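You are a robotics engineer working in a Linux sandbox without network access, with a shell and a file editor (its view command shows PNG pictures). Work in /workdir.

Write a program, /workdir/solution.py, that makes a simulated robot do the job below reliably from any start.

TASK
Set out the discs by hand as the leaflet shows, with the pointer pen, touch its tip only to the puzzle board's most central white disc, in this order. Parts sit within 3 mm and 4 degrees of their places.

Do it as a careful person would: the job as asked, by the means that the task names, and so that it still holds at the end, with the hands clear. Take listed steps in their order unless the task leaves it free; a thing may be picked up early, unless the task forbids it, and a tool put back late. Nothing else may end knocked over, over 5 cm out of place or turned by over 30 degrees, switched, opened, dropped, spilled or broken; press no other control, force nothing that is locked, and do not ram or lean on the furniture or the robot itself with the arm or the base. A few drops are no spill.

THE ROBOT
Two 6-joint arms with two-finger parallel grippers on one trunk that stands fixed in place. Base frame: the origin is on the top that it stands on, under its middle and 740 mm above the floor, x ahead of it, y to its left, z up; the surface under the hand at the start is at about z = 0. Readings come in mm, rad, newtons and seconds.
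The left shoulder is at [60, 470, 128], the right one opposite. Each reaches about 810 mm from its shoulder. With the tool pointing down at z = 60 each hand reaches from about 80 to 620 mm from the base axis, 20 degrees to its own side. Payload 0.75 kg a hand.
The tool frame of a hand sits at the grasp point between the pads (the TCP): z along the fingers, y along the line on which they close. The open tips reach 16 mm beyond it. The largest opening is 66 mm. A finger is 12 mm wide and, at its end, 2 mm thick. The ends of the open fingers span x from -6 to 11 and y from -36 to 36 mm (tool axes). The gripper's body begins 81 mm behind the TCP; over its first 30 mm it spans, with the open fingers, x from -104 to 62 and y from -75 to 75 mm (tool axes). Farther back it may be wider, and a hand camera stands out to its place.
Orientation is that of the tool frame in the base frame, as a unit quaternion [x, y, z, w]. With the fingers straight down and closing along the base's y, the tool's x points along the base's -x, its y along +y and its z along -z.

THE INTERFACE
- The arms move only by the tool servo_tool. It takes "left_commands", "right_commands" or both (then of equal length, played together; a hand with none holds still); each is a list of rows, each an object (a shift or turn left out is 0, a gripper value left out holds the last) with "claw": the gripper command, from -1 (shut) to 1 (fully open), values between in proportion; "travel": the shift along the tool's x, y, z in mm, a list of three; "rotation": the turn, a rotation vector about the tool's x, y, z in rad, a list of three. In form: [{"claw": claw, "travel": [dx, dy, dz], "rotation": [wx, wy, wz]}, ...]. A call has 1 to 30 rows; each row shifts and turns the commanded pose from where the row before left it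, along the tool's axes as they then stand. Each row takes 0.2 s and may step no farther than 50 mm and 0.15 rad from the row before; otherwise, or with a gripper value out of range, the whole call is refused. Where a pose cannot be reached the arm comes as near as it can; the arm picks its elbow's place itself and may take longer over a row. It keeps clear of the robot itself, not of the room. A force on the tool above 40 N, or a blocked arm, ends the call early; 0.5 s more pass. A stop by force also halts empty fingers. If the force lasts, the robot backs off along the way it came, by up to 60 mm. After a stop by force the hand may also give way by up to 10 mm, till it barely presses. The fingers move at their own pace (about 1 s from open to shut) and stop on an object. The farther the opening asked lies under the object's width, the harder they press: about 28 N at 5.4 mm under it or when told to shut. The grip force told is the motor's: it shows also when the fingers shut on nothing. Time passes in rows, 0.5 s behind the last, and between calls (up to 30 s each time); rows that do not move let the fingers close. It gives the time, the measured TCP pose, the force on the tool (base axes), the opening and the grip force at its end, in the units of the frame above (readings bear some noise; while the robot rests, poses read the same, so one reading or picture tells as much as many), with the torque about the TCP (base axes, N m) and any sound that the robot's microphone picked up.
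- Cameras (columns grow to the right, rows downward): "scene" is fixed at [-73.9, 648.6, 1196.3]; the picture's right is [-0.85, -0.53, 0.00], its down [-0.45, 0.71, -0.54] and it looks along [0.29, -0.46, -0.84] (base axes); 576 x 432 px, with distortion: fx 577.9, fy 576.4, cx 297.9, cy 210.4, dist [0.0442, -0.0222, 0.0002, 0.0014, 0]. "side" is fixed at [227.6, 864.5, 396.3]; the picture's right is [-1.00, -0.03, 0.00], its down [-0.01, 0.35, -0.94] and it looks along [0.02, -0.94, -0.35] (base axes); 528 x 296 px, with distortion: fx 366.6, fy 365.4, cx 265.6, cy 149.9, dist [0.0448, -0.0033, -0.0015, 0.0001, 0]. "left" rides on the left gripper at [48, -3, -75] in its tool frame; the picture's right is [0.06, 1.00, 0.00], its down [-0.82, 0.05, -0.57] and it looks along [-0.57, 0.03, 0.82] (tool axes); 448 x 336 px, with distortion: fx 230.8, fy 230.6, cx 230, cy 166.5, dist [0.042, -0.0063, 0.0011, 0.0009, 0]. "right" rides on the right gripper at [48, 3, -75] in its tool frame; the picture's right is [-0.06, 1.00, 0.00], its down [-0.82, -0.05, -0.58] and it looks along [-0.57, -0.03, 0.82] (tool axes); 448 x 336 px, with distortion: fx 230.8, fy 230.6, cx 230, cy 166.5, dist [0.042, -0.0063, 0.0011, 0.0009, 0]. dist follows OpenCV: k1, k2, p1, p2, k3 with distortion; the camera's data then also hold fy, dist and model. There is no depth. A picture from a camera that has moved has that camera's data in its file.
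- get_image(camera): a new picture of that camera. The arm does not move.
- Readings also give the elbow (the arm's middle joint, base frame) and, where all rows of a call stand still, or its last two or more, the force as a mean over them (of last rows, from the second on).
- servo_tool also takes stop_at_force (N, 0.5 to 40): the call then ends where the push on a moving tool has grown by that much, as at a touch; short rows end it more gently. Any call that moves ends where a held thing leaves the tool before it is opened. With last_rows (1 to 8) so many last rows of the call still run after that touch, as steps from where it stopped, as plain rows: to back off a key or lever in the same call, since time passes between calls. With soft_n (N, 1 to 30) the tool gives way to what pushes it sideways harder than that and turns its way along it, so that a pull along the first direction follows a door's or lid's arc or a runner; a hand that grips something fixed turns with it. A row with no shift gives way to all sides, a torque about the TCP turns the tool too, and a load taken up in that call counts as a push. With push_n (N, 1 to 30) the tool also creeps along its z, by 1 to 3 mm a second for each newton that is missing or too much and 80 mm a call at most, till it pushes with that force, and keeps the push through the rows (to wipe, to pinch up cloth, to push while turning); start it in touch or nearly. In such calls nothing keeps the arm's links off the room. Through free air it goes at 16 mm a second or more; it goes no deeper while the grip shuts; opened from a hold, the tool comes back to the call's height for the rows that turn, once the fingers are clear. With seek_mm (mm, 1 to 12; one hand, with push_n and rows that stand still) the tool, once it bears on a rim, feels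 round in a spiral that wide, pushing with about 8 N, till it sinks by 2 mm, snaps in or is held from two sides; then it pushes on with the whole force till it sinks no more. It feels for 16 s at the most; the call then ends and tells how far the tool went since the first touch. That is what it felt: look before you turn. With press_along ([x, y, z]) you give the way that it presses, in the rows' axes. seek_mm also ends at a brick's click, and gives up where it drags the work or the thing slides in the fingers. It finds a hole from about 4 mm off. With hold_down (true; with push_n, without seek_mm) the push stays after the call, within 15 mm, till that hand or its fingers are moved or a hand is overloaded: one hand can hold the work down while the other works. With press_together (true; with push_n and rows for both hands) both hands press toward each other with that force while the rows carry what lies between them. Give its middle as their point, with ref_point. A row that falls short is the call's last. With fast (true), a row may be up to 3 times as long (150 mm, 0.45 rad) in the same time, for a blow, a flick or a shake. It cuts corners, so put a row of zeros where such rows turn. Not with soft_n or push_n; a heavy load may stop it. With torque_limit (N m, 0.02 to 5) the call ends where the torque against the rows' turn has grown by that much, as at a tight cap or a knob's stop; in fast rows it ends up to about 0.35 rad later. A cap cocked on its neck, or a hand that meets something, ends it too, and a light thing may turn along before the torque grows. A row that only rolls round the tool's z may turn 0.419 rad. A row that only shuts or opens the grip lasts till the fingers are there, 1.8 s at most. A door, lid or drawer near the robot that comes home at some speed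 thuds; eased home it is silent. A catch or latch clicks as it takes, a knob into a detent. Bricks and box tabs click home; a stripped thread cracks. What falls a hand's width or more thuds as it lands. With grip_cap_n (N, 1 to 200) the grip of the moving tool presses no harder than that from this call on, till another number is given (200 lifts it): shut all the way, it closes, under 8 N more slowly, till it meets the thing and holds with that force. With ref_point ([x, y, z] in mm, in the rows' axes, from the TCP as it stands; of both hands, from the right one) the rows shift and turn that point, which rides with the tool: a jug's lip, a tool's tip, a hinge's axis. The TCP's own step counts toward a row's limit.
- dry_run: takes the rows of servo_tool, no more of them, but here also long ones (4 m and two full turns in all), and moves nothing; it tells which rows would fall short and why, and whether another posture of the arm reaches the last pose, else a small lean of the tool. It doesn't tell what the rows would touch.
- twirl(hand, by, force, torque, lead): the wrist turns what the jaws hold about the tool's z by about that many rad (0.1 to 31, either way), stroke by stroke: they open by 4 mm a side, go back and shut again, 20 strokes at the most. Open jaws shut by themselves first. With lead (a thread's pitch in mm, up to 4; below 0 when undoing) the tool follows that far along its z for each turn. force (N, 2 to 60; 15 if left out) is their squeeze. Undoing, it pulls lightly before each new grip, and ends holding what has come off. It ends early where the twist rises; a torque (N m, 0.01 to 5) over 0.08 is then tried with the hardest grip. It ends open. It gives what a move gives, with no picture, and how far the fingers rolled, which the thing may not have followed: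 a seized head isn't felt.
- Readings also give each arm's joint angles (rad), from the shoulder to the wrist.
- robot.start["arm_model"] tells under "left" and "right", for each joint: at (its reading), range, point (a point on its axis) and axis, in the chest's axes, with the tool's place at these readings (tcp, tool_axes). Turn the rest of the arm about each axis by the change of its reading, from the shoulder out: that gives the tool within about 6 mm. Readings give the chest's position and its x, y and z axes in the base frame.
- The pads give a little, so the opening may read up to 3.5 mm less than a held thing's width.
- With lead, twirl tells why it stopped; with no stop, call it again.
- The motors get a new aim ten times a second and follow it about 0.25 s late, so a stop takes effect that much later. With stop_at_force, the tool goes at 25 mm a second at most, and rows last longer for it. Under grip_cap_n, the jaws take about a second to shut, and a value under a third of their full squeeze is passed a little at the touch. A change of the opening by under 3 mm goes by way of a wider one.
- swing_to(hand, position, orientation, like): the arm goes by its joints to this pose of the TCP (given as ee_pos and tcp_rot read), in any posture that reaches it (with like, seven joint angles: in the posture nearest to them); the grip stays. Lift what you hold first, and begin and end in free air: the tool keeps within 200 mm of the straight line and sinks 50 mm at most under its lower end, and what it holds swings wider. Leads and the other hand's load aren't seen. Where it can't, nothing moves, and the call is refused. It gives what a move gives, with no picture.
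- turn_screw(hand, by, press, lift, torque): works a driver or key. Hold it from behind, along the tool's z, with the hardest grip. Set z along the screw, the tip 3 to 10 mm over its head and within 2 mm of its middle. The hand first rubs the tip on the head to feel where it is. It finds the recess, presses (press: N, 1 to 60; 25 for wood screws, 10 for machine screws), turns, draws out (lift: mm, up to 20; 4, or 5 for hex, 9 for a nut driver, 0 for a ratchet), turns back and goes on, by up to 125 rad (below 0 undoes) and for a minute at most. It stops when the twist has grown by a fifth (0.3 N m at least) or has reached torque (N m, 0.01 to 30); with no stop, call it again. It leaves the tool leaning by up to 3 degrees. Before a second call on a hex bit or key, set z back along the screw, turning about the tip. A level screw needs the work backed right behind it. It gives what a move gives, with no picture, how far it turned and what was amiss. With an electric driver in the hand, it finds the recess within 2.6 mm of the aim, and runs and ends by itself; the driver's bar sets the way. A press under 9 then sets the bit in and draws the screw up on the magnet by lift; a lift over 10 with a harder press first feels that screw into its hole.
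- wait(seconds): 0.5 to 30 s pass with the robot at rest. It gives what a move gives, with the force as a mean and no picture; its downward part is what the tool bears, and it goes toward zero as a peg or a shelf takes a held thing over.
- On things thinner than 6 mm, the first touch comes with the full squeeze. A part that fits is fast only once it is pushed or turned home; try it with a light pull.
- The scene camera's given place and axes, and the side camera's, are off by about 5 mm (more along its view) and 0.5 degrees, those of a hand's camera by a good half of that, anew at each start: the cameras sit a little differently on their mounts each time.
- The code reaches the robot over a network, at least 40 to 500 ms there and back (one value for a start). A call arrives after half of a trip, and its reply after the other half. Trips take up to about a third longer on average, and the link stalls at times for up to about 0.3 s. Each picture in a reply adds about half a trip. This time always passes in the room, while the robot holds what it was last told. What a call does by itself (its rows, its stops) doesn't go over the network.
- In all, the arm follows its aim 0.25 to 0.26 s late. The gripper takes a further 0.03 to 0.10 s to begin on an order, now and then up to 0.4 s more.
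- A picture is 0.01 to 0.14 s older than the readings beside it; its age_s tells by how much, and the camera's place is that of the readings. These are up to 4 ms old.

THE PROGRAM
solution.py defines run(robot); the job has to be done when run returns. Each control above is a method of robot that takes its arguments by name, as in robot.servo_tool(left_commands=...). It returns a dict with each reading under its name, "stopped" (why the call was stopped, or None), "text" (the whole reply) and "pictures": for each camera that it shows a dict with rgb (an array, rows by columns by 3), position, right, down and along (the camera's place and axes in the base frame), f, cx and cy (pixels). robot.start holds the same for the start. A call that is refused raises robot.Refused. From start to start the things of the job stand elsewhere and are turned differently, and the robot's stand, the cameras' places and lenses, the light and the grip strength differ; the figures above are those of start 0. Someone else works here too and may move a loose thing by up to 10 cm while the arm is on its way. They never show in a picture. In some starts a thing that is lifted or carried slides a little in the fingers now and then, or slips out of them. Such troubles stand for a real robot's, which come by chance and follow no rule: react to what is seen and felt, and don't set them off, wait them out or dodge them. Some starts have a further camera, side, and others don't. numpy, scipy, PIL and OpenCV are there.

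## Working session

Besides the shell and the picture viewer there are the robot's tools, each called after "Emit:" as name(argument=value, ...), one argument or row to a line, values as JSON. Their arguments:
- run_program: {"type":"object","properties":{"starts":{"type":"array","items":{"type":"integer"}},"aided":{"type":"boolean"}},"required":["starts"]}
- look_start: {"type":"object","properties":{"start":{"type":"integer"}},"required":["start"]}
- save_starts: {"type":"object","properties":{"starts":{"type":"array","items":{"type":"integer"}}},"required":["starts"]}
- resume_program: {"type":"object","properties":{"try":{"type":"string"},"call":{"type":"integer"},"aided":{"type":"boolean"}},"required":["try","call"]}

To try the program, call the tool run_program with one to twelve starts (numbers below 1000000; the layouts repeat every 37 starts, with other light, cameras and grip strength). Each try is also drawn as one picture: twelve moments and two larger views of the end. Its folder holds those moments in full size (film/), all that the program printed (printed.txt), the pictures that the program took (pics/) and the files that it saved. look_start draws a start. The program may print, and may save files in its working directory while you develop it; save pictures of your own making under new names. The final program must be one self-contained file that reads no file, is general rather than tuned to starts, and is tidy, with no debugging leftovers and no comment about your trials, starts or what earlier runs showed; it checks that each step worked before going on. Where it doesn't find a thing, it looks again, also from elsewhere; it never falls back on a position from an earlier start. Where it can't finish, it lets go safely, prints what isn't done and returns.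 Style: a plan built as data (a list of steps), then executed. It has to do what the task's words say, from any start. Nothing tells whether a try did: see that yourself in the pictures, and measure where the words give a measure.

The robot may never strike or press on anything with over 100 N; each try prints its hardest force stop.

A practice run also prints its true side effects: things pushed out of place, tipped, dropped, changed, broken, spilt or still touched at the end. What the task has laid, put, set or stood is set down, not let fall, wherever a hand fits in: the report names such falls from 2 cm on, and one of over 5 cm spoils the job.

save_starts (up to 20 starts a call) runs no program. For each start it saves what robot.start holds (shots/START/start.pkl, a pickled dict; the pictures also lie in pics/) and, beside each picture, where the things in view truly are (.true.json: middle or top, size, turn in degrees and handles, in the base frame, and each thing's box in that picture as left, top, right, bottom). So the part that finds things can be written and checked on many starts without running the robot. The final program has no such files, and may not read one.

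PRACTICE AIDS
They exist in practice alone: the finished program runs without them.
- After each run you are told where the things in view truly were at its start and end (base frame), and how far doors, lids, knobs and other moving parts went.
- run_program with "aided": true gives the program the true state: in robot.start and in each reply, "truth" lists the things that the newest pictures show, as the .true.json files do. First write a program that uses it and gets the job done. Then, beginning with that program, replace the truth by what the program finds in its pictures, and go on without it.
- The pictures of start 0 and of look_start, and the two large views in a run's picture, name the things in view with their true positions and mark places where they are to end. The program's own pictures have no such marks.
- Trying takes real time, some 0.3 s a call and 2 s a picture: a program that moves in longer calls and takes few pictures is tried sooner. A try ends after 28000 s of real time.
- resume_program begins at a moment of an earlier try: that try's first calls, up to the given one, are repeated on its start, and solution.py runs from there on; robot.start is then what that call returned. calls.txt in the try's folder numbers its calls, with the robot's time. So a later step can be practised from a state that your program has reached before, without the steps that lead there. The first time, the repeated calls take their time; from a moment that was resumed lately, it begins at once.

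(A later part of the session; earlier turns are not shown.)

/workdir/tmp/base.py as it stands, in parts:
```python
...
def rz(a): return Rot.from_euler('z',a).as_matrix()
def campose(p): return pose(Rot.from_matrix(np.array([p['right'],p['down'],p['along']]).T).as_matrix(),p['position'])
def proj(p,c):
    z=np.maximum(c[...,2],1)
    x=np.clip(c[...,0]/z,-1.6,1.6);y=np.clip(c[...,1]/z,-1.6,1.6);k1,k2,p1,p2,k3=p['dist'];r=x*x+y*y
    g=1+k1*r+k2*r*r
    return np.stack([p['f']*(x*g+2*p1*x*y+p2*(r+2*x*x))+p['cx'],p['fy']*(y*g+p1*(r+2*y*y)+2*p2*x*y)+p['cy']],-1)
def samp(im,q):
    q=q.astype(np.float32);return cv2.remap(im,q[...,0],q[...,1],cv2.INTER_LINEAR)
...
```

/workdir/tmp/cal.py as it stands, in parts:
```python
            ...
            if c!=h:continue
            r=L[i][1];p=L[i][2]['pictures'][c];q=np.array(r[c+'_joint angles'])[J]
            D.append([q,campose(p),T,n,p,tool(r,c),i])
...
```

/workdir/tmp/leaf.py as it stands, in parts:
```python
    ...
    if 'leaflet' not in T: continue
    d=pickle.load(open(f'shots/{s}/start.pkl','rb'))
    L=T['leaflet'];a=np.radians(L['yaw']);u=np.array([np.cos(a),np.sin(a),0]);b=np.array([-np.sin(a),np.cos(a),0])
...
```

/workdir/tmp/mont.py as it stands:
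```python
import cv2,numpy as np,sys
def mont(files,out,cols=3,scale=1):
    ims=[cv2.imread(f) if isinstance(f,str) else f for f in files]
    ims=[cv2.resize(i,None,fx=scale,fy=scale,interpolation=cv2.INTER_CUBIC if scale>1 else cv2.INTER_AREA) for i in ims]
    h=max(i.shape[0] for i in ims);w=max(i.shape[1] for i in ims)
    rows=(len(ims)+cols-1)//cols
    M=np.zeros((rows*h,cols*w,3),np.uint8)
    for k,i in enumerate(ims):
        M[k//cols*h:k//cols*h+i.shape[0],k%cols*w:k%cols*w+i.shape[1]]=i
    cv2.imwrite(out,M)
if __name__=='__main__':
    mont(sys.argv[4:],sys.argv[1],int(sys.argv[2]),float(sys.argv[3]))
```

```bash
cd /workdir; cat > tmp/hdr.py <<'E'
import numpy as np, pickle, time, cv2
from scipy.spatial.transform import Rotation as Rot
np.set_printoptions(precision=2,suppress=True,linewidth=200)
def pose(R=np.eye(3),p=(0,0,0)):
    T=np.eye(4);T[:3,:3]=R;T[:3,3]=p;return T
def twist(v): return pose(Rot.from_rotvec(v[3:]).as_matrix(),v[:3])
def untwist(T): return np.r_[T[:3,3],Rot.from_matrix(T[:3,:3]).as_rotvec()]
inv=np.linalg.inv
def app(T,P): return np.asarray(P,float)@T[:3,:3].T+T[:3,3]
J=[0,1,3,4,5,6]
def fk(m,q,frames=False):
    T=pose(p=(0,0,128));ax=[]
    for k,j in enumerate(J):
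        a=np.array(m['axis'][j]);p=np.array(m['point'][j]);R=Rot.from_rotvec(a*(q[k]-m['at'][j])).as_matrix()
        ax.append((T[:3,:3]@a,app(T,p)))
        T=T@pose(R,p-R@p)
    T=T@pose(Rot.from_matrix(np.array(m['tool_axes']).T).as_matrix(),m['tcp'])
    return (T,ax) if frames else T
def tool(r,c): return pose(Rot.from_quat(r[c+'_tcp_rot']).as_matrix(),r[c+'_ee_pos'])
def ik(m,T,q):
    q=np.array(q,float)
    for _ in range(30):
        F,ax=fk(m,q,True)
        e=np.r_[T[:3,3]-F[:3,3],200*Rot.from_matrix(T[:3,:3]@F[:3,:3].T).as_rotvec()]
        if np.abs(e).max()<1e-3:break
        Jm=np.array([np.r_[np.cross(a,F[:3,3]-p),200*a] for a,p in ax]).T
        q+=np.linalg.solve(Jm.T@Jm+np.eye(6)*4,Jm.T@e)
    return q
def ori(az,tilt=0,roll=0):
    return (Rot.from_euler('z',az,degrees=True)*Rot.from_euler('y',180-tilt,degrees=True)*Rot.from_euler('z',-roll,degrees=True)).as_matrix()
class A:
    def __init__(s,robot,h):
        s.robot=robot;s.h=h;s.m=robot.start['arm_model'][h];s.cmd=fk(s.m,np.array(s.m['at'])[J]);s.log=[];s.pics=[];s.upd(robot.start,'')
    def upd(s,r,tag):
        h=s.h;s.r=r;s.q=ik(s.m,tool(r,h),np.array(r[h+'_joint angles'])[J]);s.qc=ik(s.m,s.cmd,s.q)
        F,ax=fk(s.m,s.q,True);f=np.array(r.get(h+'_mean force',r[h+'_ft_force']))
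        s.tau=np.array([np.cross(a,F[:3,3]-p)@f/1000+a@r[h+'_moment'] for a,p in ax])
        s.log.append((tag,r['time_s'],s.qc,s.q,s.tau,s.cmd,F,r))
    def path(s,Ts,tag='',claw=None,**k):
        rows=[]
        for T in Ts:
            v=untwist(inv(s.cmd)@T);s.cmd=T;rows.append({'travel':v[:3].tolist(),'rotation':v[3:].tolist()})
            if claw is not None:rows[-1]['claw']=claw
        s.upd(s.robot.servo_tool(**{s.h+'_commands':rows},**k),tag)
        if s.r['stopped']:print(tag,s.r['text'])
    def go(s,T,tag='',step=30,**k):
        p0=s.cmd[:3,3];d=T[:3,3]-p0;w=untwist(inv(s.cmd)@T)[3:]
        n=int(max(1,np.ceil(np.linalg.norm(d)/step),np.ceil(np.linalg.norm(w)/.14)))
        s.path([pose(s.cmd[:3,:3]@Rot.from_rotvec(w*i/n).as_matrix(),p0+d*i/n) for i in range(1,n+1)],tag,**k)
    def pic(s,tag='',c=None):
        c=c or s.h;g=s.robot.get_image(camera=c);s.pics.append((tag,c,s.r,g));return g
E
cat tmp/hdr.py > solution.py; cat >> solution.py <<'E'
def run(robot):
    a=A(robot,'left')
    T0=pose(ori(-55),(340,70,90))
    a.go(T0,'go')
    for i in range(6): a.upd(robot.wait(seconds=1),'wait')
    for i in range(6): a.go(T0,'hold')
    q0=a.qc.copy()
    for j,stp in ((0,.002),(1,.005),(2,.005),(3,.004),(4,.004)):
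        q=q0.copy()
        for d in [1]*7+[-1]*14+[1]*7:
            q[j]+=d*stp;a.path([fk(a.m,q)],f'j{j}')
    pickle.dump(a.log,open('log.pkl','wb'))
E
```

```text
(no output)
```

Emit:
run_program(
  starts=[0,7],
)

```text
start 0: the program ran to its end; ended at 143 s after 153 calls; force stops 0; side effects: none; picture: runs/006_start0/film.png
truly, at the start (base frame, mm): puzzle board middle [345.0, 80.0, 9.0], turned -90.0 degrees; puzzle disc middle [258.0, -141.0, 7.0], turned -87.0 degrees; puzzle disc middle [206.0, 313.0, 7.0], turned -112.0 degrees; puzzle disc middle [302.0, 349.0, 7.0], turned -98.0 degrees; puzzle disc middle [212.0, -381.0, 7.0], turned -52.0 degrees; puzzle disc middle [437.0, 331.0, 7.0], turned 118.0 degrees; puzzle disc middle [346.0, -178.0, 7.0], turned -39.0 degrees; puzzle disc middle [46.0, 270.0, 7.0], turned 135.0 degrees; pointer pen middle [336.0, -285.0, 76.0], turned -93.0 degrees; pen block middle [338.0, -280.0, 29.0], turned -93.0 degrees; leaflet middle [664.0, 116.0, 133.0], turned -92.0 degrees
truly, at the end (base frame, mm): puzzle board middle [345.0, 80.0, 9.0], turned -90.0 degrees; puzzle disc middle [258.0, -141.0, 7.0], turned -87.0 degrees; puzzle disc middle [206.0, 313.0, 7.0], turned -112.0 degrees; puzzle disc middle [302.0, 349.0, 7.0], turned -98.0 degrees; puzzle disc middle [212.0, -381.0, 7.0], turned -52.0 degrees; puzzle disc middle [437.0, 331.0, 7.0], turned 118.0 degrees; puzzle disc middle [346.0, -178.0, 7.0], turned -39.0 degrees; puzzle disc middle [46.0, 270.0, 7.0], turned 135.0 degrees; pointer pen middle [336.0, -285.0, 76.0], turned -93.0 degrees; pen block middle [338.0, -280.0, 29.0], turned -93.0 degrees; leaflet middle [664.0, 116.0, 133.0], turned -92.0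 degrees

start 7: the program ran to its end; ended at 176 s after 153 calls; force stops 0; side effects: none; picture: runs/006_start7/film.png
truly, at the start (base frame, mm): puzzle board middle [408.0, 33.0, 9.0], turned -90.0 degrees; puzzle disc middle [157.0, -148.0, 7.0], turned -111.0 degrees; puzzle disc middle [164.0, 306.0, 7.0], turned 172.0 degrees; puzzle disc middle [312.0, 253.0, 7.0], turned -97.0 degrees; puzzle disc middle [361.0, -315.0, 7.0], turned 125.0 degrees; puzzle disc middle [476.0, 304.0, 7.0], turned -105.0 degrees; puzzle disc middle [300.0, -198.0, 7.0], turned 61.0 degrees; puzzle disc middle [252.0, 271.0, 7.0], turned 174.0 degrees; pointer pen middle [459.0, -287.0, 76.0], turned -104.0 degrees; pen block middle [462.0, -282.0, 29.0], turned -104.0 degrees; leaflet middle [713.0, 4.0, 133.0], turned -89.0 degrees
truly, at the end (base frame, mm): puzzle board middle [408.0, 33.0, 9.0], turned -90.0 degrees; puzzle disc middle [157.0, -148.0, 7.0], turned -111.0 degrees; puzzle disc middle [164.0, 306.0, 7.0], turned 172.0 degrees; puzzle disc middle [312.0, 253.0, 7.0], turned -97.0 degrees; puzzle disc middle [361.0, -315.0, 7.0], turned 125.0 degrees; puzzle disc middle [476.0, 304.0, 7.0], turned -105.0 degrees; puzzle disc middle [300.0, -198.0, 7.0], turned 61.0 degrees; puzzle disc middle [252.0, 271.0, 7.0], turned 174.0 degrees; pointer pen middle [459.0, -287.0, 76.0], turned -104.0 degrees; pen block middle [462.0, -282.0, 29.0], turned -104.0 degrees; leaflet middle [713.0, 4.0, 133.0], turned -89.0 degrees
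```

```bash
cd /workdir; python3 -c "import matplotlib; print(matplotlib.__version__)"; cat > tmp/plot.py <<'E'
import numpy as np,cv2
COL=[(255,0,0),(0,0,255),(0,150,0),(200,0,200),(0,150,200),(0,0,0)]
def plot(series,title='',w=850,h=190):
    im=np.full((h,w,3),255,np.uint8)
    xs=np.concatenate([s[0] for s in series]);ys=np.concatenate([s[1] for s in series])
    x0,x1,y0,y1=xs.min(),xs.max(),ys.min(),ys.max()
    f=lambda x,y:np.c_[40+(np.array(x)-x0)/(x1-x0+1e-9)*(w-50),h-8-(np.array(y)-y0)/(y1-y0+1e-9)*(h-20)].astype(np.int32)
    st=10**np.floor(np.log10((y1-y0)/2+1e-9));st*=1 if (y1-y0)/st<8 else 2 if (y1-y0)/st<14 else 5
    for y in np.arange(np.ceil(y0/st)*st,y1,st):
        P=f([x0,x1],[y,y]);cv2.polylines(im,[P],False,(220,220,220));cv2.putText(im,f'{y:.4g}',(0,int(P[0,1])+4),0,.35,(0,0,0))
    for k,(x,y) in enumerate(series):
        P=f(x,y);cv2.polylines(im,[P],False,COL[k%6],1,cv2.LINE_AA)
        for p in P:cv2.circle(im,tuple(map(int,p)),1,COL[k%6],-1)
    cv2.putText(im,title,(45,12),0,.45,(0,0,0));return im
E
cat > tmp/r3.py <<'E'
from base import *
from plot import plot
from mont import mont
ims=[]
Ls=[pickle.load(open(f'runs/006_start{s}/log.pkl','rb'))[1:] for s in (0,7)]
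for j in range(5):
    for L in Ls:
        t=np.arange(len(L));q0=L[0][2][j]
        ims.append(plot([(t,[1000*(l[2][j]-q0) for l in L]),(t,[1000*(l[3][j]-q0) for l in L]),(t,[-10*l[4][j] for l in L])],f'joint {j} cmd blue, read red, -10 tau green'))
mont(ims,'tmp/m.png',2)
E
python3 tmp/r3.py
```

```text
Traceback (most recent call last):
  File "<string>", line 1, in <module>
    import matplotlib; print(matplotlib.__version__)
    ^^^^^^^^^^^^^^^^^
ModuleNotFoundError: No module named 'matplotlib'
```

View /workdir/tmp/m.png

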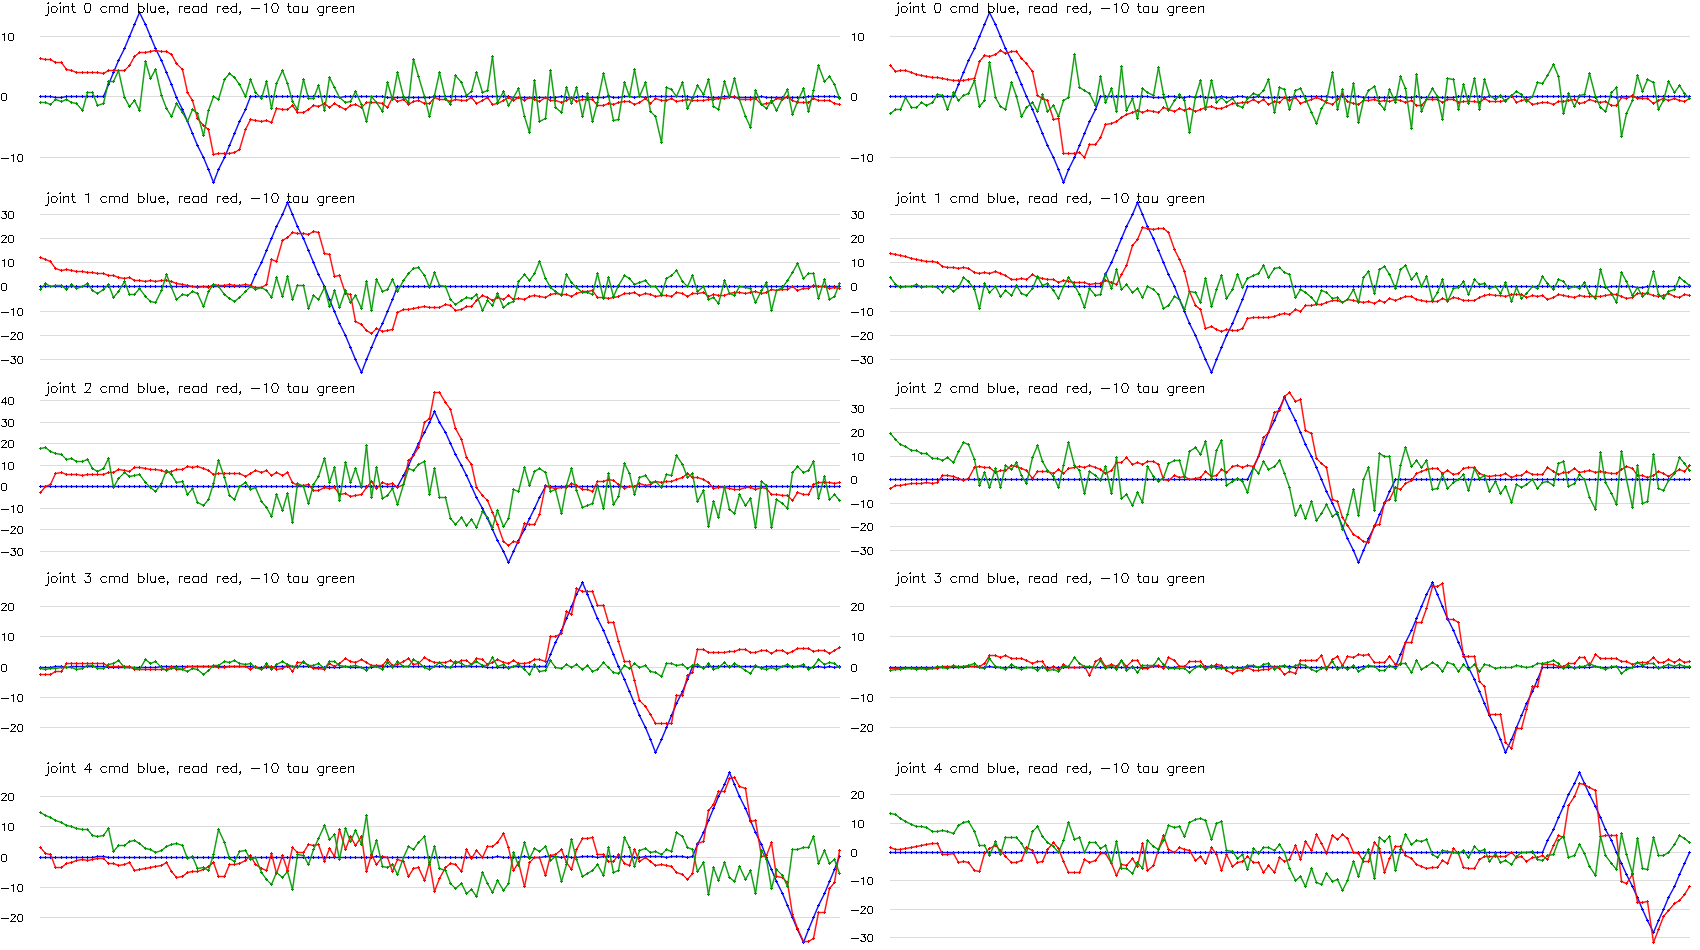

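```bash
cd /workdir; cat > tmp/fing.py <<'E'
from cal import *
from mont import mont
D=[]
for s in range(40):
    st=pickle.load(open(f'shots/{s}/start.pkl','rb'))
    for h in('left','right'):
        p=st['pictures'][h];m=st['arm_model'][h]
        X=inv(pose(Rot.from_matrix(np.array(m['tool_axes']).T).as_matrix(),st[h+'_ee_pos']))@campose(p)
        D.append((s,h,p,X,cv2.GaussianBlur(p['rgb'].max(2).astype(np.float32),(0,0),.6)))
for h in('left','right'):
    V=np.array([untwist(d[3]) for d in D if d[1]==h]);print(h,np.round(V.mean(0),4).tolist(),V.std(0))
def edges(g):
    x0,x1,z,k,ky,w=g
    E=[]
    for s in(-1,1):
        E+=[((x1+k*3,s*(33+w+ky*3),z-3),(x1+k*22,s*(33+w+ky*22),z-22),s),((x0+2,s*33,z),(x1-2,s*33,z),s),((x0-k*25,s*33,z-25),(x0-k*2,s*33,z-2),s)]
    return E
def pts(p,X,g):
    Q=[];N=[]
    for a,b,s in edges(g):
        q=proj(p,app(inv(X),np.linspace(a,b,10)));t=q[-1]-q[0];t/=np.linalg.norm(t);Q.append(q);N.append(np.tile(s*np.array([t[1],-t[0]]),(10,1)))
    return np.concatenate(Q),np.concatenate(N)
g=np.array([-4,8,16,.25,.4,1.])
V=np.zeros((len(D),3))
for i,(s,h,p,X,im) in enumerate(D):
    L=np.log(im+15);best=-1e9
    for dz in (-6,-3,0,3,6):
        q,n=pts(p,X@pose(p=(0,0,dz)),g)
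        sh=np.stack(np.meshgrid(np.arange(-24,25),np.arange(-24,25)),-1).reshape(-1,1,2)
        sc=np.clip(samp(L,q+sh+2.5*n)-samp(L,q+sh-2.5*n),-1,1).mean(1)
        if sc.max()>best:best=sc.max();V[i]=np.r_[-sh[sc.argmax(),0]*90/231,dz]
for it,span in enumerate((6,4,3,3)):
    obs=[]
    for i,(s,h,p,X,im) in enumerate(D):
        q,n=pts(p,X@pose(p=V[i]),g);o=np.arange(-span,span+.1,.25)
        pr=samp(im,q[:,None]+(o[None,:,None]+.5)*n[:,None])-samp(im,q[:,None]+(o[None,:,None]-.5)*n[:,None])
        k=pr.argmax(1);w=np.clip(pr-.5*pr.max(1)[:,None],0,None);e=(w*o).sum(1)/(w.sum(1)+1e-9)
        obs.append((q+e[:,None]*n,n,pr.max(1)>10))
    def r1(i,v,g):
        q,n=pts(D[i][2],D[i][3]@pose(p=v),g);return ((q-obs[i][0])*obs[i][1]).sum(1)*obs[i][2]
    from scipy.sparse import lil_matrix
    S=lil_matrix((63*80,246));S[:4800,:6]=1
    for i in range(80):S[60*i:60*i+60,6+3*i:9+3*i]=1;S[4800+3*i:4803+3*i,6+3*i:9+3*i]=1
    f=lambda x:np.r_[np.concatenate([r1(i,x[6+3*i:9+3*i],x[:6]) for i in range(80)]),x[6:]*.05]
    sol=least_squares(f,np.r_[g,V.ravel()],jac_sparsity=S,loss='soft_l1',f_scale=.5,max_nfev=25,x_scale='jac');g=sol.x[:6];V=sol.x[6:].reshape(-1,3)
    print(np.round(g,3).tolist(),V.mean(0),V.std(0),np.median(np.abs(sol.fun[:4800])))
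print(np.abs(V).max(0));print(np.median(sol.fun[:4800].reshape(80,60),0).reshape(6,10));print(np.sqrt((sol.fun[:4800].reshape(80,60)**2).mean(1)))
E
time python3 tmp/fing.py
```

```text
left [47.7677, -2.8094, -75.5049, -0.4901, -0.462, 1.4597] [0.58 0.45 0.18 0.   0.   0.  ]
right [47.7744, 2.861, -74.5911, -0.469, -0.4983, 1.5746] [0.61 0.55 0.21 0.   0.   0.  ]
[-2.131, 8.246, 17.033, 0.168, 0.585, -0.966] [0.64 0.45 0.55] [1.94 1.99 3.24] 0.23928729136775928
[-1.841, 8.28, 16.703, 0.17, 0.548, 1.017] [ 0.65  0.2  -0.04] [1.96 2.03 3.23] 0.17742559476582606
[-1.823, 8.354, 16.73, 0.17, 0.548, 0.815] [ 0.65  0.16 -0.01] [1.95 2.04 3.22] 0.16961598576597844
[-1.798, 8.373, 16.735, 0.17, 0.548, 0.825] [ 0.65  0.14 -0.02] [1.95 2.04 3.22] 0.16968178823724184
[5.09 5.38 7.36]
[[ 0.   -0.    0.    0.    0.    0.    0.    0.01  0.02  0.03]
 [ 0.07  0.05  0.03  0.06  0.06  0.08  0.02  0.07  0.03  0.05]
 [-0.06 -0.05 -0.05 -0.06  0.   -0.02 -0.01  0.01  0.    0.01]
 [ 0.12  0.02  0.    0.    0.    0.    0.    0.    0.    0.  ]
 [-0.1  -0.07 -0.06 -0.02 -0.07 -0.04 -0.03 -0.   -0.02 -0.06]
 [ 0.14  0.12  0.14  0.11  0.06  0.06  0.02  0.01 -0.   -0.04]]
[0.57 0.43 0.49 0.52 0.57 0.3  0.26 0.35 0.41 0.49 1.   0.46 0.7  0.89 0.63 0.5  0.56 0.4  0.46 0.23 0.58 1.12 0.22 0.21 0.15 0.23 0.38 0.11 0.48 0.64 0.54 0.23 0.6  0.14 0.64 0.7  0.8  0.22 0.61
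 0.17 0.77 0.19 0.63 0.71 0.47 0.43 0.48 1.04 0.51 0.32 0.18 0.33 0.28 0.24 0.57 0.26 0.5  0.17 0.64 0.22 0.48 0.49 0.26 0.19 0.37 0.14 0.54 0.14 0.45 0.19 0.35 0.17 0.62 0.49 0.57 0.19 0.61 0.29
 0.62 0.75]
real	0m27.875s
user	0m27.533s
sys	0m0.772s
```

```bash
mkdir -p /workdir/src; cd /workdir; cat > src/a_base.py <<'E'
"""Sets out a Reversi puzzle from its leaflet, then points at the most central white disc.

Lengths are in mm and angles in rad; poses are 4x4 matrices in the base frame. The board's grid
serves as the target that calibrates both arms and their cameras.
"""

import itertools
from collections import Counter, namedtuple

import cv2
import numpy as np
from numpy.linalg import inv, norm
from scipy import ndimage
from scipy.optimize import least_squares, linear_sum_assignment
from scipy.spatial.transform import Rotation

# The board's frame lies in the middle of its top, with the red stripe toward -y.
CELLS, PITCH = 6, 54.0
FIELD_HALF, BOARD_HALF, BOARD_TOP, POCKET_DEPTH = CELLS * PITCH / 2, 180.0, 18.0, 5.0
ALL_CELLS = list(itertools.product(range(CELLS), repeat=2))
DISC_RADIUS, DISC_HEIGHT = 20.0, 13.0
BLOCK_HALF, BLOCK_TOP, HOLE_HALF, HOLE_FLOOR = 30.0, 58.0, 9.0, 6.0
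PEN_HALF, PEN_LENGTH = 6.0, 140.0

FULL_OPENING = 66.0
FINGERTIPS = (3.2, 0.0, 16.5)
UP = np.array([0.0, 0.0, 1.0])
DEG = np.pi / 180


class Trouble(Exception):
    """A step did not work."""


# ---------------------------------------------------------------- geometry

def shift(*offset):
    matrix = np.eye(4)
    matrix[:3, 3] = offset
    return matrix


def turn(axis, angle):
    i, j = {"x": (1, 2), "y": (2, 0), "z": (0, 1)}[axis]
    matrix = np.eye(4)
    matrix[i, i] = matrix[j, j] = np.cos(angle)
    matrix[j, i], matrix[i, j] = np.sin(angle), -np.sin(angle)
    return matrix


def twist(vector):
    """The pose made of a shift and a rotation vector."""
    matrix = shift(*vector[:3])
    matrix[:3, :3] = cv2.Rodrigues(np.array(vector[3:], float))[0]
    return matrix


def untwist(matrix):
    return np.r_[matrix[:3, 3], Rotation.from_matrix(matrix[:3, :3]).as_rotvec()]


def apply(matrix, points):
    return np.asarray(points, float) @ matrix[:3, :3].T + matrix[:3, 3]


def wrap(angle, period=2 * np.pi):
    return (angle + period / 2) % period - period / 2


def bearing(vector):
    return np.arctan2(vector[1], vector[0])


def toward(angle):
    """The level unit vector (or vectors) with this bearing."""
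    return np.stack([np.cos(angle), np.sin(angle), np.zeros_like(angle)], -1)


def ring(count):
    return toward(np.arange(count) * 2 * np.pi / count)


def lattice(*axes):
    """All points with the given coordinates, indexed in the order of the axes."""
    return np.stack(np.meshgrid(*axes, indexing="ij"), -1).astype(float)


def patch(centre, half, step):
    """A level square of points."""
    line = np.arange(-half, half + step / 2, step)
    return lattice(line, line, [0])[:, :, 0] + centre


def peak(scores):
    return np.unravel_index(np.nanargmax(scores), scores.shape)


def cell_point(cell):
    """The middle of a (column, row) cell in the board's frame."""
    middle = (CELLS - 1) / 2
    return np.array([cell[0] - middle, middle - cell[1], 0.0]) * PITCH


def cell_name(cell):
    return f"{chr(ord('a') + cell[0])}{cell[1] + 1}"


# ---------------------------------------------------------------- pictures

class View:
    """A picture, the pose of its camera, and the pixels that the fingers leave free."""

    def __init__(self, picture):
        self.rgb = cv2.GaussianBlur(np.asarray(picture["rgb"], np.float32), (0, 0), 0.6)
        self.focal = np.array([picture["f"], picture.get("fy", picture["f"])], float)
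        self.middle = np.array([picture["cx"], picture["cy"]], float)
        self.dist = np.array(picture.get("dist", np.zeros(5)), float)
        axes = np.array([picture[name] for name in ("right", "down", "along")]).T
        self.camera = shift(*picture["position"])
        self.camera[:3, :3] = Rotation.from_matrix(axes).as_matrix()
        self.free = np.ones(self.rgb.shape[:2], bool)

    def distort(self, flat):
        k1, k2, p1, p2, k3 = self.dist
        x, y = flat[..., 0], flat[..., 1]
        rr = x * x + y * y
        gain = 1 + rr * (k1 + rr * (k2 + rr * k3))
        return np.stack([x * gain + 2 * p1 * x * y + p2 * (rr + 2 * x * x),
                         y * gain + 2 * p2 * x * y + p1 * (rr + 2 * y * y)], -1)

    def pixels(self, points, camera=None):
        local = apply(inv(self.camera if camera is None else camera), points)
        flat = np.clip(local[..., :2] / np.maximum(local[..., 2:], 1e-3), -1.6, 1.6)
        return self.distort(flat) * self.focal + self.middle

    def rays(self, pixels):
        """Lines of sight in the camera's frame."""
        seen = (np.asarray(pixels, float) - self.middle) / self.focal
        flat = seen.copy()
        for _ in range(5):
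            flat += seen - self.distort(flat)
        return np.concatenate([flat, np.ones_like(flat[..., :1])], -1)

    def sample(self, image, pixels):
        """Values of a one-channel image; NaN outside the picture and behind the fingers."""
        image = np.where(self.free, image, np.nan).astype(np.float32)
        return ndimage.map_coordinates(image, [pixels[..., 1], pixels[..., 0]], order=1, cval=np.nan)

    def colours(self, pixels):
        return np.stack([self.sample(self.rgb[..., k], pixels) for k in range(3)], -1)


def is_green(rgb):
    red, green, blue = np.moveaxis(rgb, -1, 0)
    return (green - red > 0.25 * green + 4) & (green > 0.9 * blue)


def is_pale(rgb):
    return (rgb[..., 0] > 70) & (rgb[..., 0] > 0.85 * rgb[..., 1])


def redness(rgb):
    return np.nan_to_num((rgb[..., 0] + rgb[..., 2] - 2 * rgb[..., 1]) / (rgb.sum(-1) + 40))


def find_edges(view, image, pixels, normals, span):
    """Where the image rises most along each normal, and by what ratio (as a logarithm)."""
    steps = np.arange(-span - 1.5, span + 1.6, 0.25)
    profile = view.sample(image, pixels[:, None] + steps[None, :, None] * normals[:, None])
    level, steps = np.log(profile + 12), steps[6:-6]
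    ratio = np.nan_to_num(level[:, 12:] - level[:, :-12])
    best = ratio.argmax(1)
    slope = np.nan_to_num(profile[:, 8:-4] - profile[:, 4:-8]) * (np.abs(steps - steps[best, None]) < 2.1)
    weight = np.clip(slope - 0.5 * slope.max(1, keepdims=True), 0, None) + 1e-9
    offset = (weight * steps).sum(1) / weight.sum(1)
    seen = np.isfinite(profile[:, len(profile[0]) // 2]) & (best > 0) & (best < len(steps) - 1)
    return pixels + offset[:, None] * normals, ratio.max(1) * seen


def unit(vectors):
    return vectors / np.maximum(norm(vectors, axis=-1, keepdims=True), 1e-9)


# ---------------------------------------------------------------- seeing the fingers

def finger_edge(sign, opening, outer, back):
    """Points on a finger's outline as its camera sees it, so far back from the fingertips."""
    back = np.asarray(back, float)
    across = opening / 2 + (0.8 + 0.548 * back) * outer
    return np.stack([(5.1 + 0.17 * back) * (1 if outer else -1), sign * across, -back], -1)


def fit_camera_mount(views, mount):
    """Corrects the camera's pose on the hand by the outline of the open fingers."""
    view = views[0]
    image = np.mean([each.rgb.max(2) for each in views], 0)
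    points, normals = [], []
    for sign in (-1, 1):
        end = np.linspace((3, sign * FULL_OPENING / 2, 0), (-3, sign * FULL_OPENING / 2, 0), 10)
        for line in (finger_edge(sign, FULL_OPENING, True, np.linspace(22, 3, 20)), end,
                     finger_edge(sign, FULL_OPENING, False, np.linspace(2, 25, 20))):
            first, last = view.pixels(line[[0, -1]], mount)
            along = unit(last - first)
            points.extend(line)
            normals.extend([sign * np.array([-along[1], along[0]])] * len(line))
    points, normals = np.array(points), np.array(normals)

    guesses = lattice(np.arange(-9, 9.1, 0.6), np.arange(-9, 9.1, 0.6), np.arange(-10, 11, 2.5)).reshape(-1, 3)
    pixels = view.pixels(apply(inv(mount), points) - guesses[:, None], np.eye(4))
    level = np.log(image + 15)
    contrast = view.sample(level, pixels + 2.5 * normals) - view.sample(level, pixels - 2.5 * normals)
    change = np.r_[guesses[np.nansum(np.clip(contrast, -1, 1), 1).argmax()], 0, 0, 0]
    for span in (4, 3):
        found, ratio = find_edges(view, image, view.pixels(points, mount @ twist(change)), normals, span)

        def misfit(vector):
            gaps = ((view.pixels(points, mount @ twist(vector)) - found) * normals).sum(1)
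            return np.r_[gaps[ratio > 0.15], vector[3:] * (300, 300, 30)]

        fit = least_squares(misfit, change, loss="soft_l1", f_scale=0.3, x_scale="jac")
        change = fit.x
    if (np.abs(fit.fun) < 0.7).sum() < 0.6 * len(points):
        return None
    return mount @ twist(change)


def mask_fingers(view, mount, opening):
    height, width = view.free.shape
    hidden = np.zeros((height, width), np.uint8)
    for sign in (-1, 1):
        outline = view.pixels(np.r_[finger_edge(sign, opening, True, [32, 0]),
                                    finger_edge(sign, opening, False, [0, 40, 70])], mount)
        side = width / 2 + sign * width
        outline = np.r_[outline, [[side, 2 * height], [side, outline[0, 1]]]]
        cv2.fillPoly(hidden, [outline.round().astype(np.int32)], 1)
    view.free = cv2.dilate(hidden, np.ones((7, 7), np.uint8)) == 0


# ---------------------------------------------------------------- seeing the board

def stripe_scores(colours_at):
    """How red the frame is at the stripe's place, for each quarter turn of a board."""
    strip = lattice(np.arange(-45, 46, 5), np.arange(-190, -153, 3), [0])[:, :, 0]
    return np.array([redness(colours_at(apply(turn("z", k * np.pi / 2), strip))).max(1).mean() for k in range(4)])


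def spot_board(views):
    """A rough pose of the green field, up to quarter turns, or None."""
    step = 4.0
    ground = patch((330, 0, BOARD_TOP), 440, step)
    green = np.any([is_green(view.colours(view.pixels(ground))) for view in views], 0)
    green = cv2.morphologyEx(green.astype(np.float32), cv2.MORPH_CLOSE, np.ones((3, 3)))
    best = (0.35 * (2 * FIELD_HALF / step) ** 2, None)
    for yaw in np.arange(-45, 45, 1.5) * DEG:
        reach = np.abs(apply(turn("z", -yaw), patch((0, 0, 0), 280, step))).max(-1)
        kernel = np.where(reach < FIELD_HALF, 1.0, -1.0 * (reach < FIELD_HALF + 35))
        score = cv2.filter2D(green, -1, kernel, borderType=cv2.BORDER_CONSTANT)
        if score.max() > best[0]:
            best = (score.max(), shift(*ground[peak(score)]) @ turn("z", yaw))
    return best[1]


def field_mismatch(view, camera, offsets):
    """The area that contradicts the board's outline, for each offset of the camera over it."""
    ground = patch((0, 0, 0), 300, 6).reshape(-1, 3)
    colours = view.colours(view.pixels(ground, camera))
    reach = np.abs(ground + np.asarray(offsets)[:, None]).max(-1)
    astray = (reach > FIELD_HALF + 4) & (reach < FIELD_HALF + PITCH) & is_green(colours)
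    bare = (reach < FIELD_HALF - 4) & (reach > FIELD_HALF - PITCH / 2) & is_pale(colours)
    return 36.0 * (astray | bare).sum(1)


def lock_on_pockets(view, camera, leeway):
    """Corrects a camera's pose over the board until the pockets fall into their lattice."""
    ground = patch((0, 0, 0), 240, 4)
    colours = view.colours(view.pixels(ground, camera))
    green = ndimage.binary_erosion(is_green(colours)) & (norm(ground - camera[:3, 3], axis=-1) < 2 * camera[2, 3])
    if green.sum() < 400:
        return None
    level = np.where(green, np.log(np.nan_to_num(colours[..., 1]) + 10), 0)
    level -= ndimage.gaussian_filter(level, 6) / (ndimage.gaussian_filter(green * 1.0, 6) + 1e-6)
    every = 1 + green.sum() // 2000
    weights, sights = np.clip(level[green], -0.25, 0.25)[::every], (ground[green] - camera[:3, 3])[::every]
    angles = np.arange(-leeway, leeway + 0.1, 2.0) * DEG
    heights = camera[2, 3] + np.arange(-12, 13, 6)
    best = (0.0,)
    for vector in itertools.product([0], [0], [0], angles, angles, np.arange(-8, 8.1, 2) * DEG):
        swing = twist(vector)
        rays = apply(swing, sights)
        spots = camera[:2, 3] + heights[:, None, None] * rays[:, :2] / -rays[:, 2:]
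        phase = (spots * (2 * np.pi / PITCH)).astype(np.float32)
        waves = weights @ np.cos(phase) + 1j * (weights @ np.sin(phase))
        scores = np.abs(waves).prod(1)
        if scores.max() > best[0]:
            best = (scores.max(), swing, heights[scores.argmax()], waves[scores.argmax()])
    _, swing, height, wave = best
    locked = swing @ camera
    locked[:3, 3] = np.r_[camera[:2, 3] - np.angle(wave) * PITCH / (2 * np.pi), height]
    offsets = patch((0, 0, 0), 2 * PITCH, PITCH).reshape(-1, 3)
    cost = field_mismatch(view, locked, offsets) + 5 * norm(locked[:3, 3] + offsets - camera[:3, 3], axis=1)
    return shift(*offsets[cost.argmin()]) @ locked


def fit_grid(view, camera):
    """The camera's exact pose in the board's frame from the grid lines, or None."""
    closed = cv2.morphologyEx(view.rgb, cv2.MORPH_CLOSE, cv2.getStructuringElement(cv2.MORPH_ELLIPSE, (9, 9)))
    field = ndimage.binary_erosion(is_green(cv2.GaussianBlur(closed, (0, 0), 1.0)), iterations=2)
    darkness = (closed[..., 1] - view.rgb[..., 1]) / (closed[..., 1] + 10) * field
    middles = lattice(np.arange(1, CELLS) * PITCH - FIELD_HALF,
                      np.arange(PITCH / 4 - FIELD_HALF, FIELD_HALF, PITCH / 2), [0]).reshape(-1, 3)
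    across = np.repeat(np.eye(3)[:2], len(middles), 0)
    middles, along = np.r_[middles, middles[:, [1, 0, 2]]], across[:, [1, 0, 2]]
    pieces = middles[:, None] + np.linspace(-10, 10, 11)[:, None] * along[:, None]
    for span in (5.5, 4.5, 3.0, 2.5):
        steps = np.arange(-span, span + 0.01, 0.25)
        points = pieces[:, None] + steps[:, None, None] * across[:, None, None]
        dark = np.nan_to_num(view.sample(darkness, view.pixels(points, camera)))
        profile = np.minimum(dark, 1.5 * np.quantile(dark, 0.25, axis=2, keepdims=True)).mean(2)
        best, top = profile.argmax(1), profile.max(1, keepdims=True)
        weight = np.clip(profile - top / 2, 0, None) * (np.abs(steps - steps[best, None]) < 2.1) + 1e-9
        good = (top[:, 0] > 0.05) & (best > 0) & (best < len(steps) - 1)
        if good.sum() < 14:
            return None
        found = (middles + ((weight * steps).sum(1) / weight.sum(1))[:, None] * across)[good]
        local, pixels = apply(inv(camera), found), view.pixels(found, camera)
        sideways = view.pixels(found + across[good], camera) - pixels
        lengthways = unit(view.pixels(found + along[good], camera) - pixels)
        scale = np.abs(sideways[:, 0] * lengthways[:, 1] - sideways[:, 1] * lengthways[:, 0])

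        def misfit(vector):
            moved = camera @ twist(vector)
            rays = local @ moved[:3, :3].T
            spots = moved[:3, 3] - rays * (moved[2, 3] / rays[:, 2:])
            return ((spots - middles[good]) * across[good]).sum(1) * scale

        fit = least_squares(misfit, np.zeros(6), loss="cauchy", f_scale=span / 6, x_scale=[1] * 3 + [0.005] * 3)
        camera = camera @ twist(fit.x)
    agreeing = np.flatnonzero(good)[np.abs(fit.fun) < 0.5]
    lines = [{middles[k, axis] for k in agreeing if across[k, axis]} for axis in (0, 1)]
    if len(agreeing) < max(14, 0.75 * good.sum()) or min(map(len, lines)) < 2:
        return None
    return camera


def see_board(view, board, leeway=None):
    """The board's pose as this view shows it, near the expected one, or None.

    With a leeway (the camera's unknown tilt in degrees), it may lie up to two cells away.
    """
    camera = inv(board) @ view.camera
    if leeway is not None:
        camera = lock_on_pockets(view, camera, leeway)
    if camera is not None:
        camera = fit_grid(view, camera)
    if camera is None or field_mismatch(view, camera, [(0, 0, 0)])[0] > 2500:
        return None
    return view.camera @ inv(camera)

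E
cat > src/d_kin.py <<'E'

# ---------------------------------------------------------------- the arms

class Linkage:
    """An arm's kinematics: waist, shoulder, elbow (0 when straight) and a spherical wrist."""

    def __init__(self, model, chest):
        shoulder, elbow, wrist = (np.array(model["point"][k]) for k in (1, 3, 5))
        self.shoulder = shoulder + chest
        self.upper, self.fore, self.hand = norm(elbow - shoulder), norm(wrist - elbow), norm(model["tcp"] - wrist)
        crook = model["at"][3] - np.arccos(unit(elbow - shoulder) @ unit(wrist - elbow))
        self.limits = np.delete(model["range"], 2, 0) + np.array([0, crook, -crook, 0, 0, 0])[:, None]
        self.limits[[2, 4], 0] = 0.2

    def frames(self, joints):
        """The poses of the elbow, the wrist and the fingertips."""
        elbow = shift(*self.shoulder) @ turn("z", joints[0]) @ turn("y", joints[1]) @ shift(0, 0, self.upper)
        wrist = elbow @ turn("y", joints[2]) @ shift(0, 0, self.fore)
        tool = wrist @ turn("z", joints[3]) @ turn("y", joints[4]) @ turn("z", joints[5]) @ shift(0, 0, self.hand)
        return elbow, wrist, tool @ shift(*FINGERTIPS)

    def joints(self, tips):
        """The elbow-up joint angles for a pose of the fingertips; stretched if it is too far."""
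        wrist = apply(tips, -np.array(FINGERTIPS) - (0, 0, self.hand)) - self.shoulder
        bend = (wrist @ wrist - self.upper ** 2 - self.fore ** 2) / (2 * self.upper * self.fore)
        waist, elbow = bearing(wrist), np.arccos(np.clip(bend, -1, 1))
        shoulder = (np.arctan2(norm(wrist[:2]), wrist[2])
                    - np.arctan2(self.fore * np.sin(elbow), self.upper + self.fore * np.cos(elbow)))
        rest = (turn("z", waist) @ turn("y", shoulder + elbow)).T @ tips
        return np.array([waist, shoulder, elbow, np.arctan2(rest[1, 2], rest[0, 2]),
                         np.arccos(np.clip(rest[2, 2], -1, 1)), np.arctan2(rest[2, 1], -rest[2, 0])])

    def margin(self, joints):
        return min((joints - self.limits[:, 0]).min(), (self.limits[:, 1] - joints).min())

E
cat > tmp/t1.py <<'E'
import pickle,time,json,glob,sys
exec(open('src/a_base.py').read());exec(open('src/d_kin.py').read())
np.set_printoptions(precision=2,suppress=True,linewidth=200)
dg=lambda v:np.r_[v[:3],np.degrees(v[3:])]
def rd(r,h):
    T=shift(*r[h+'_ee_pos']);T[:3,:3]=Rotation.from_quat(r[h+'_tcp_rot']).as_matrix();return T@shift(*FINGERTIPS)
for s in (0,6,32,7):
    st,L,M=pickle.load(open(f'runs/005_start{s}/log.pkl','rb'))
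    b=[t for t in st['truth'] if t['name']=='puzzle board'][0]
    Bt=shift(*b['centre'][:2],18)@turn('z',b['yaw']*DEG)
    vs=[View(st['pictures']['scene']),View(L[0][2]['pictures']['scene'])]
    t=time.time();B=spot_board(vs);sc=sum(stripe_scores(lambda P:v.colours(v.pixels(apply(B,P)))) for v in vs);B=B@turn('z',sc.argmax()*np.pi/2)
    print(s,dg(untwist(inv(Bt)@B)),sc,time.time()-t)
    out={}
    for h in('left','right'):
        K=Linkage(st['arm_model'][h],np.array([0,0,128.]))
        D=[(r,View(g['pictures'][c])) for c,r,g in L if c==h]
        nom=twist(np.mean([untwist(inv(rd(r,h))@v.camera) for r,v in D],0))
        op=[v for r,v in D if r[h+'_opening']>65]
        for sub in (op[:1],op[:3],op[3:6],op[6:12],op):
            m=fit_camera_mount(sub,nom);print('  mount',None if m is None else dg(untwist(inv(nom)@m)))
        print('  nominal sd',np.std([dg(untwist(inv(rd(r,h))@v.camera)) for r,v in D],0), 'start',dg(untwist(inv(nom)@inv(rd(st,h))@View(st['pictures'][h]).camera)))
        O=[];t=time.time();_,ALL=pickle.load(open(f'tmp/cal{s}.pkl','rb'));E=[]
        for (r,v),ref in zip(D,ALL[h][2]):
            if r[h+'_opening']<30:continue
            mask_fingers(v,m,r[h+'_opening'])
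            b=see_board(v,B,8)
            if b is None:E.append(-1);continue
            C=inv(b)@v.camera;E.append(norm(C[:3,3]-ref[2][:3,3]))
            if E[-1]<5:O.append((K.joints(v.camera@inv(nom)),C@inv(m),K.joints(rd(r,h))))
        print('  ',h,np.array(E),(time.time()-t)/len(E))
        out[h]=(st['arm_model'][h],O)
    pickle.dump((Bt,out),open(f'tmp/obs{s}.pkl','wb'))
E
python3 tmp/t1.py
```

```text
0 [  4. -15.   0.   0.   0.  -0.] [0.06 0.06 0.1  0.84] 0.26077699661254883
  mount [ 0.6  -1.49  2.68  0.02  0.01  0.18]
  mount [ 0.61 -1.47  2.45 -0.   -0.01  0.19]
  mount [ 0.64 -1.35  1.94  0.   -0.01  0.18]
  mount [ 0.63 -1.36  1.94  0.   -0.01  0.21]
  mount [ 0.62 -1.4   2.1  -0.   -0.    0.2 ]
  nominal sd [0.32 0.45 0.21 0.08 0.08 0.08] start [-0.17  0.45  0.38 -0.03  0.03  0.08]
   left [0.15 0.02 0.03 0.06 0.08 0.04 0.26 0.02 0.1  0.04 0.05 0.09 0.02 0.05 0.2  0.02 0.02 0.06 0.06 0.05 0.04 0.05] 0.18432373350316827
  mount [-1.07 -0.49  0.44 -0.03  0.03  0.35]
  mount [-1.06 -0.49  0.46 -0.03  0.02  0.35]
  mount [-1.07 -0.45  0.4  -0.02  0.02  0.36]
  mount [-1.04 -0.45  0.44 -0.03  0.02  0.38]
  mount [-1.05 -0.49  0.47 -0.03  0.03  0.36]
  nominal sd [0.39 0.48 0.16 0.09 0.06 0.09] start [ 0.13  0.32  0.21 -0.15 -0.04 -0.02]
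   right [14.3  14.   15.08 16.38 16.41 14.4   0.02  0.06  0.03  0.05 16.6  16.5  16.33  0.06  0.02  0.02  0.09  0.04  0.22  0.17  0.04 14.92] 0.2004302523352883
6 [ 5.68 -9.2   0.    0.    0.   -0.5 ] [0.07 0.09 0.09 0.82] 0.25304722785949707
  mount [-1.96  2.65 -3.99  0.01 -0.07 -0.37]
  mount [-1.75  2.6  -3.97  0.01 -0.18 -0.33]
  mount [-1.55  2.59 -3.97  0.01 -0.29 -0.35]
  mount [-1.57  2.58 -3.95 -0.   -0.27 -0.35]
  mount [-1.66  2.57 -3.95  0.   -0.22 -0.34]
  nominal sd [0.52 0.58 0.2  0.07 0.05 0.05] start [-0.52 -0.14 -0.3   0.03  0.02 -0.09]
   left [0.07 0.1  0.01 0.02 0.15 0.02 0.17 0.09 0.08 0.04 0.12 0.13 0.03 0.08 0.26 0.11 0.06 0.08 0.01 0.05 0.07 0.15] 0.17690130797299472
  mount [-1.1  -0.02 -1.32  0.    0.02  0.04]
  mount [-1.09 -0.03 -1.28  0.    0.02  0.03]
  mount [-1.12 -0.   -1.3   0.01  0.02 -0.01]
  mount [-1.1   0.04 -1.32  0.02  0.02 -0.01]
  mount [-1.1  -0.01 -1.3   0.01  0.02  0.01]
  nominal sd [0.63 0.35 0.29 0.06 0.09 0.04] start [-0.86 -0.39 -0.02  0.02  0.03  0.03]
   right [0.12 0.06 0.03 0.03 0.07 0.03 0.08 0.04 0.02 0.04 0.18 0.09 0.07 0.07 0.1  0.02 0.2  0.1  0.03 0.03 0.06 0.07] 0.173028750853105
32 [-6.47 -6.56  0.    0.    0.    0.5 ] [ 0.35 -0.04 -0.06  0.04] 0.2530934810638428
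  mount [ 2.44 -2.19 -0.38 -0.03  0.   -0.08]
  mount [ 2.4  -2.21 -0.53 -0.05  0.01 -0.07]
  mount [ 2.41 -2.06 -0.97 -0.03  0.02 -0.05]
  mount [ 2.4  -2.1  -0.95 -0.04  0.02 -0.1 ]
  mount [ 2.39 -2.15 -0.82 -0.06  0.02 -0.08]
  nominal sd [0.35 0.56 0.16 0.09 0.08 0.05] start [ 0.15 -0.26 -0.21 -0.03  0.03  0.09]
   left [0.25 0.07 0.02 0.09 0.16 0.12 0.08 0.04 0.04 0.01 0.07 0.08 0.05 0.03 0.04 0.07 0.01 0.05 0.09 0.09 0.11 0.35] 0.16295090588656339
  mount [ 0.2  -1.17  3.56  0.    0.1   0.04]
  mount [ 0.14 -1.19  3.58 -0.01  0.13  0.05]
  mount [ 0.16 -1.14  3.58  0.03  0.11  0.05]
  mount [ 0.19 -1.16  3.59  0.01  0.11  0.05]
  mount [ 0.23 -1.17  3.6   0.02  0.08  0.05]
  nominal sd [0.53 0.64 0.17 0.07 0.09 0.07] start [-0.1  -0.96 -0.08 -0.15  0.01  0.07]
   right [0.14 0.08 0.06 0.13 0.05 0.07 0.02 0.04 0.03 0.02 0.17 0.05 0.06 0.14 0.09 0.07 0.09 0.17 0.07 0.13 0.07 0.06] 0.1670911745591597
7 [-3.  2.  0.  0.  0. -0.] [-0.    0.1   0.11  0.74] 0.2797427177429199
  mount [ 0.86  1.2   3.51 -0.01  0.    0.42]
  mount [0.82 1.18 3.54 0.03 0.04 0.36]
  mount [ 0.88  1.14  3.7   0.04 -0.02  0.33]
  mount [ 0.87  1.12  3.77  0.05 -0.01  0.33]
  mount [ 0.86  1.13  3.74  0.05 -0.    0.33]
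  nominal sd [0.5  0.4  0.18 0.07 0.06 0.05] start [-0.54 -0.17  0.16 -0.06  0.02 -0.01]
   left [0.41 0.17 0.06 0.1  0.06 0.04 0.04 0.01 0.03 0.04 0.1  0.08 0.09 0.15 0.2  0.09 0.08 0.1  0.06 0.05 0.09 0.14] 0.1873227899724787
  mount [ 1.59 -0.73 -0.03  0.01  0.29  0.31]
  mount [ 1.36 -0.76  0.07  0.01  0.39  0.31]
  mount [ 1.82 -0.67 -0.04  0.01  0.16  0.22]
  mount [ 1.83 -0.65 -0.01  0.02  0.17  0.29]
  mount [ 1.77 -0.71  0.03  0.01  0.19  0.28]
  nominal sd [0.51 0.54 0.18 0.08 0.08 0.06] start [-0.69 -0.06  0.16  0.03  0.01  0.07]
   right [1.04 0.02 0.22 0.04 0.16 0.05 0.14 0.04 0.03 0.05 0.09 0.01 0.11 0.12 0.04 0.09 0.07 0.12 0.06 0.25 0.16 0.14] 0.18752447041598233
```

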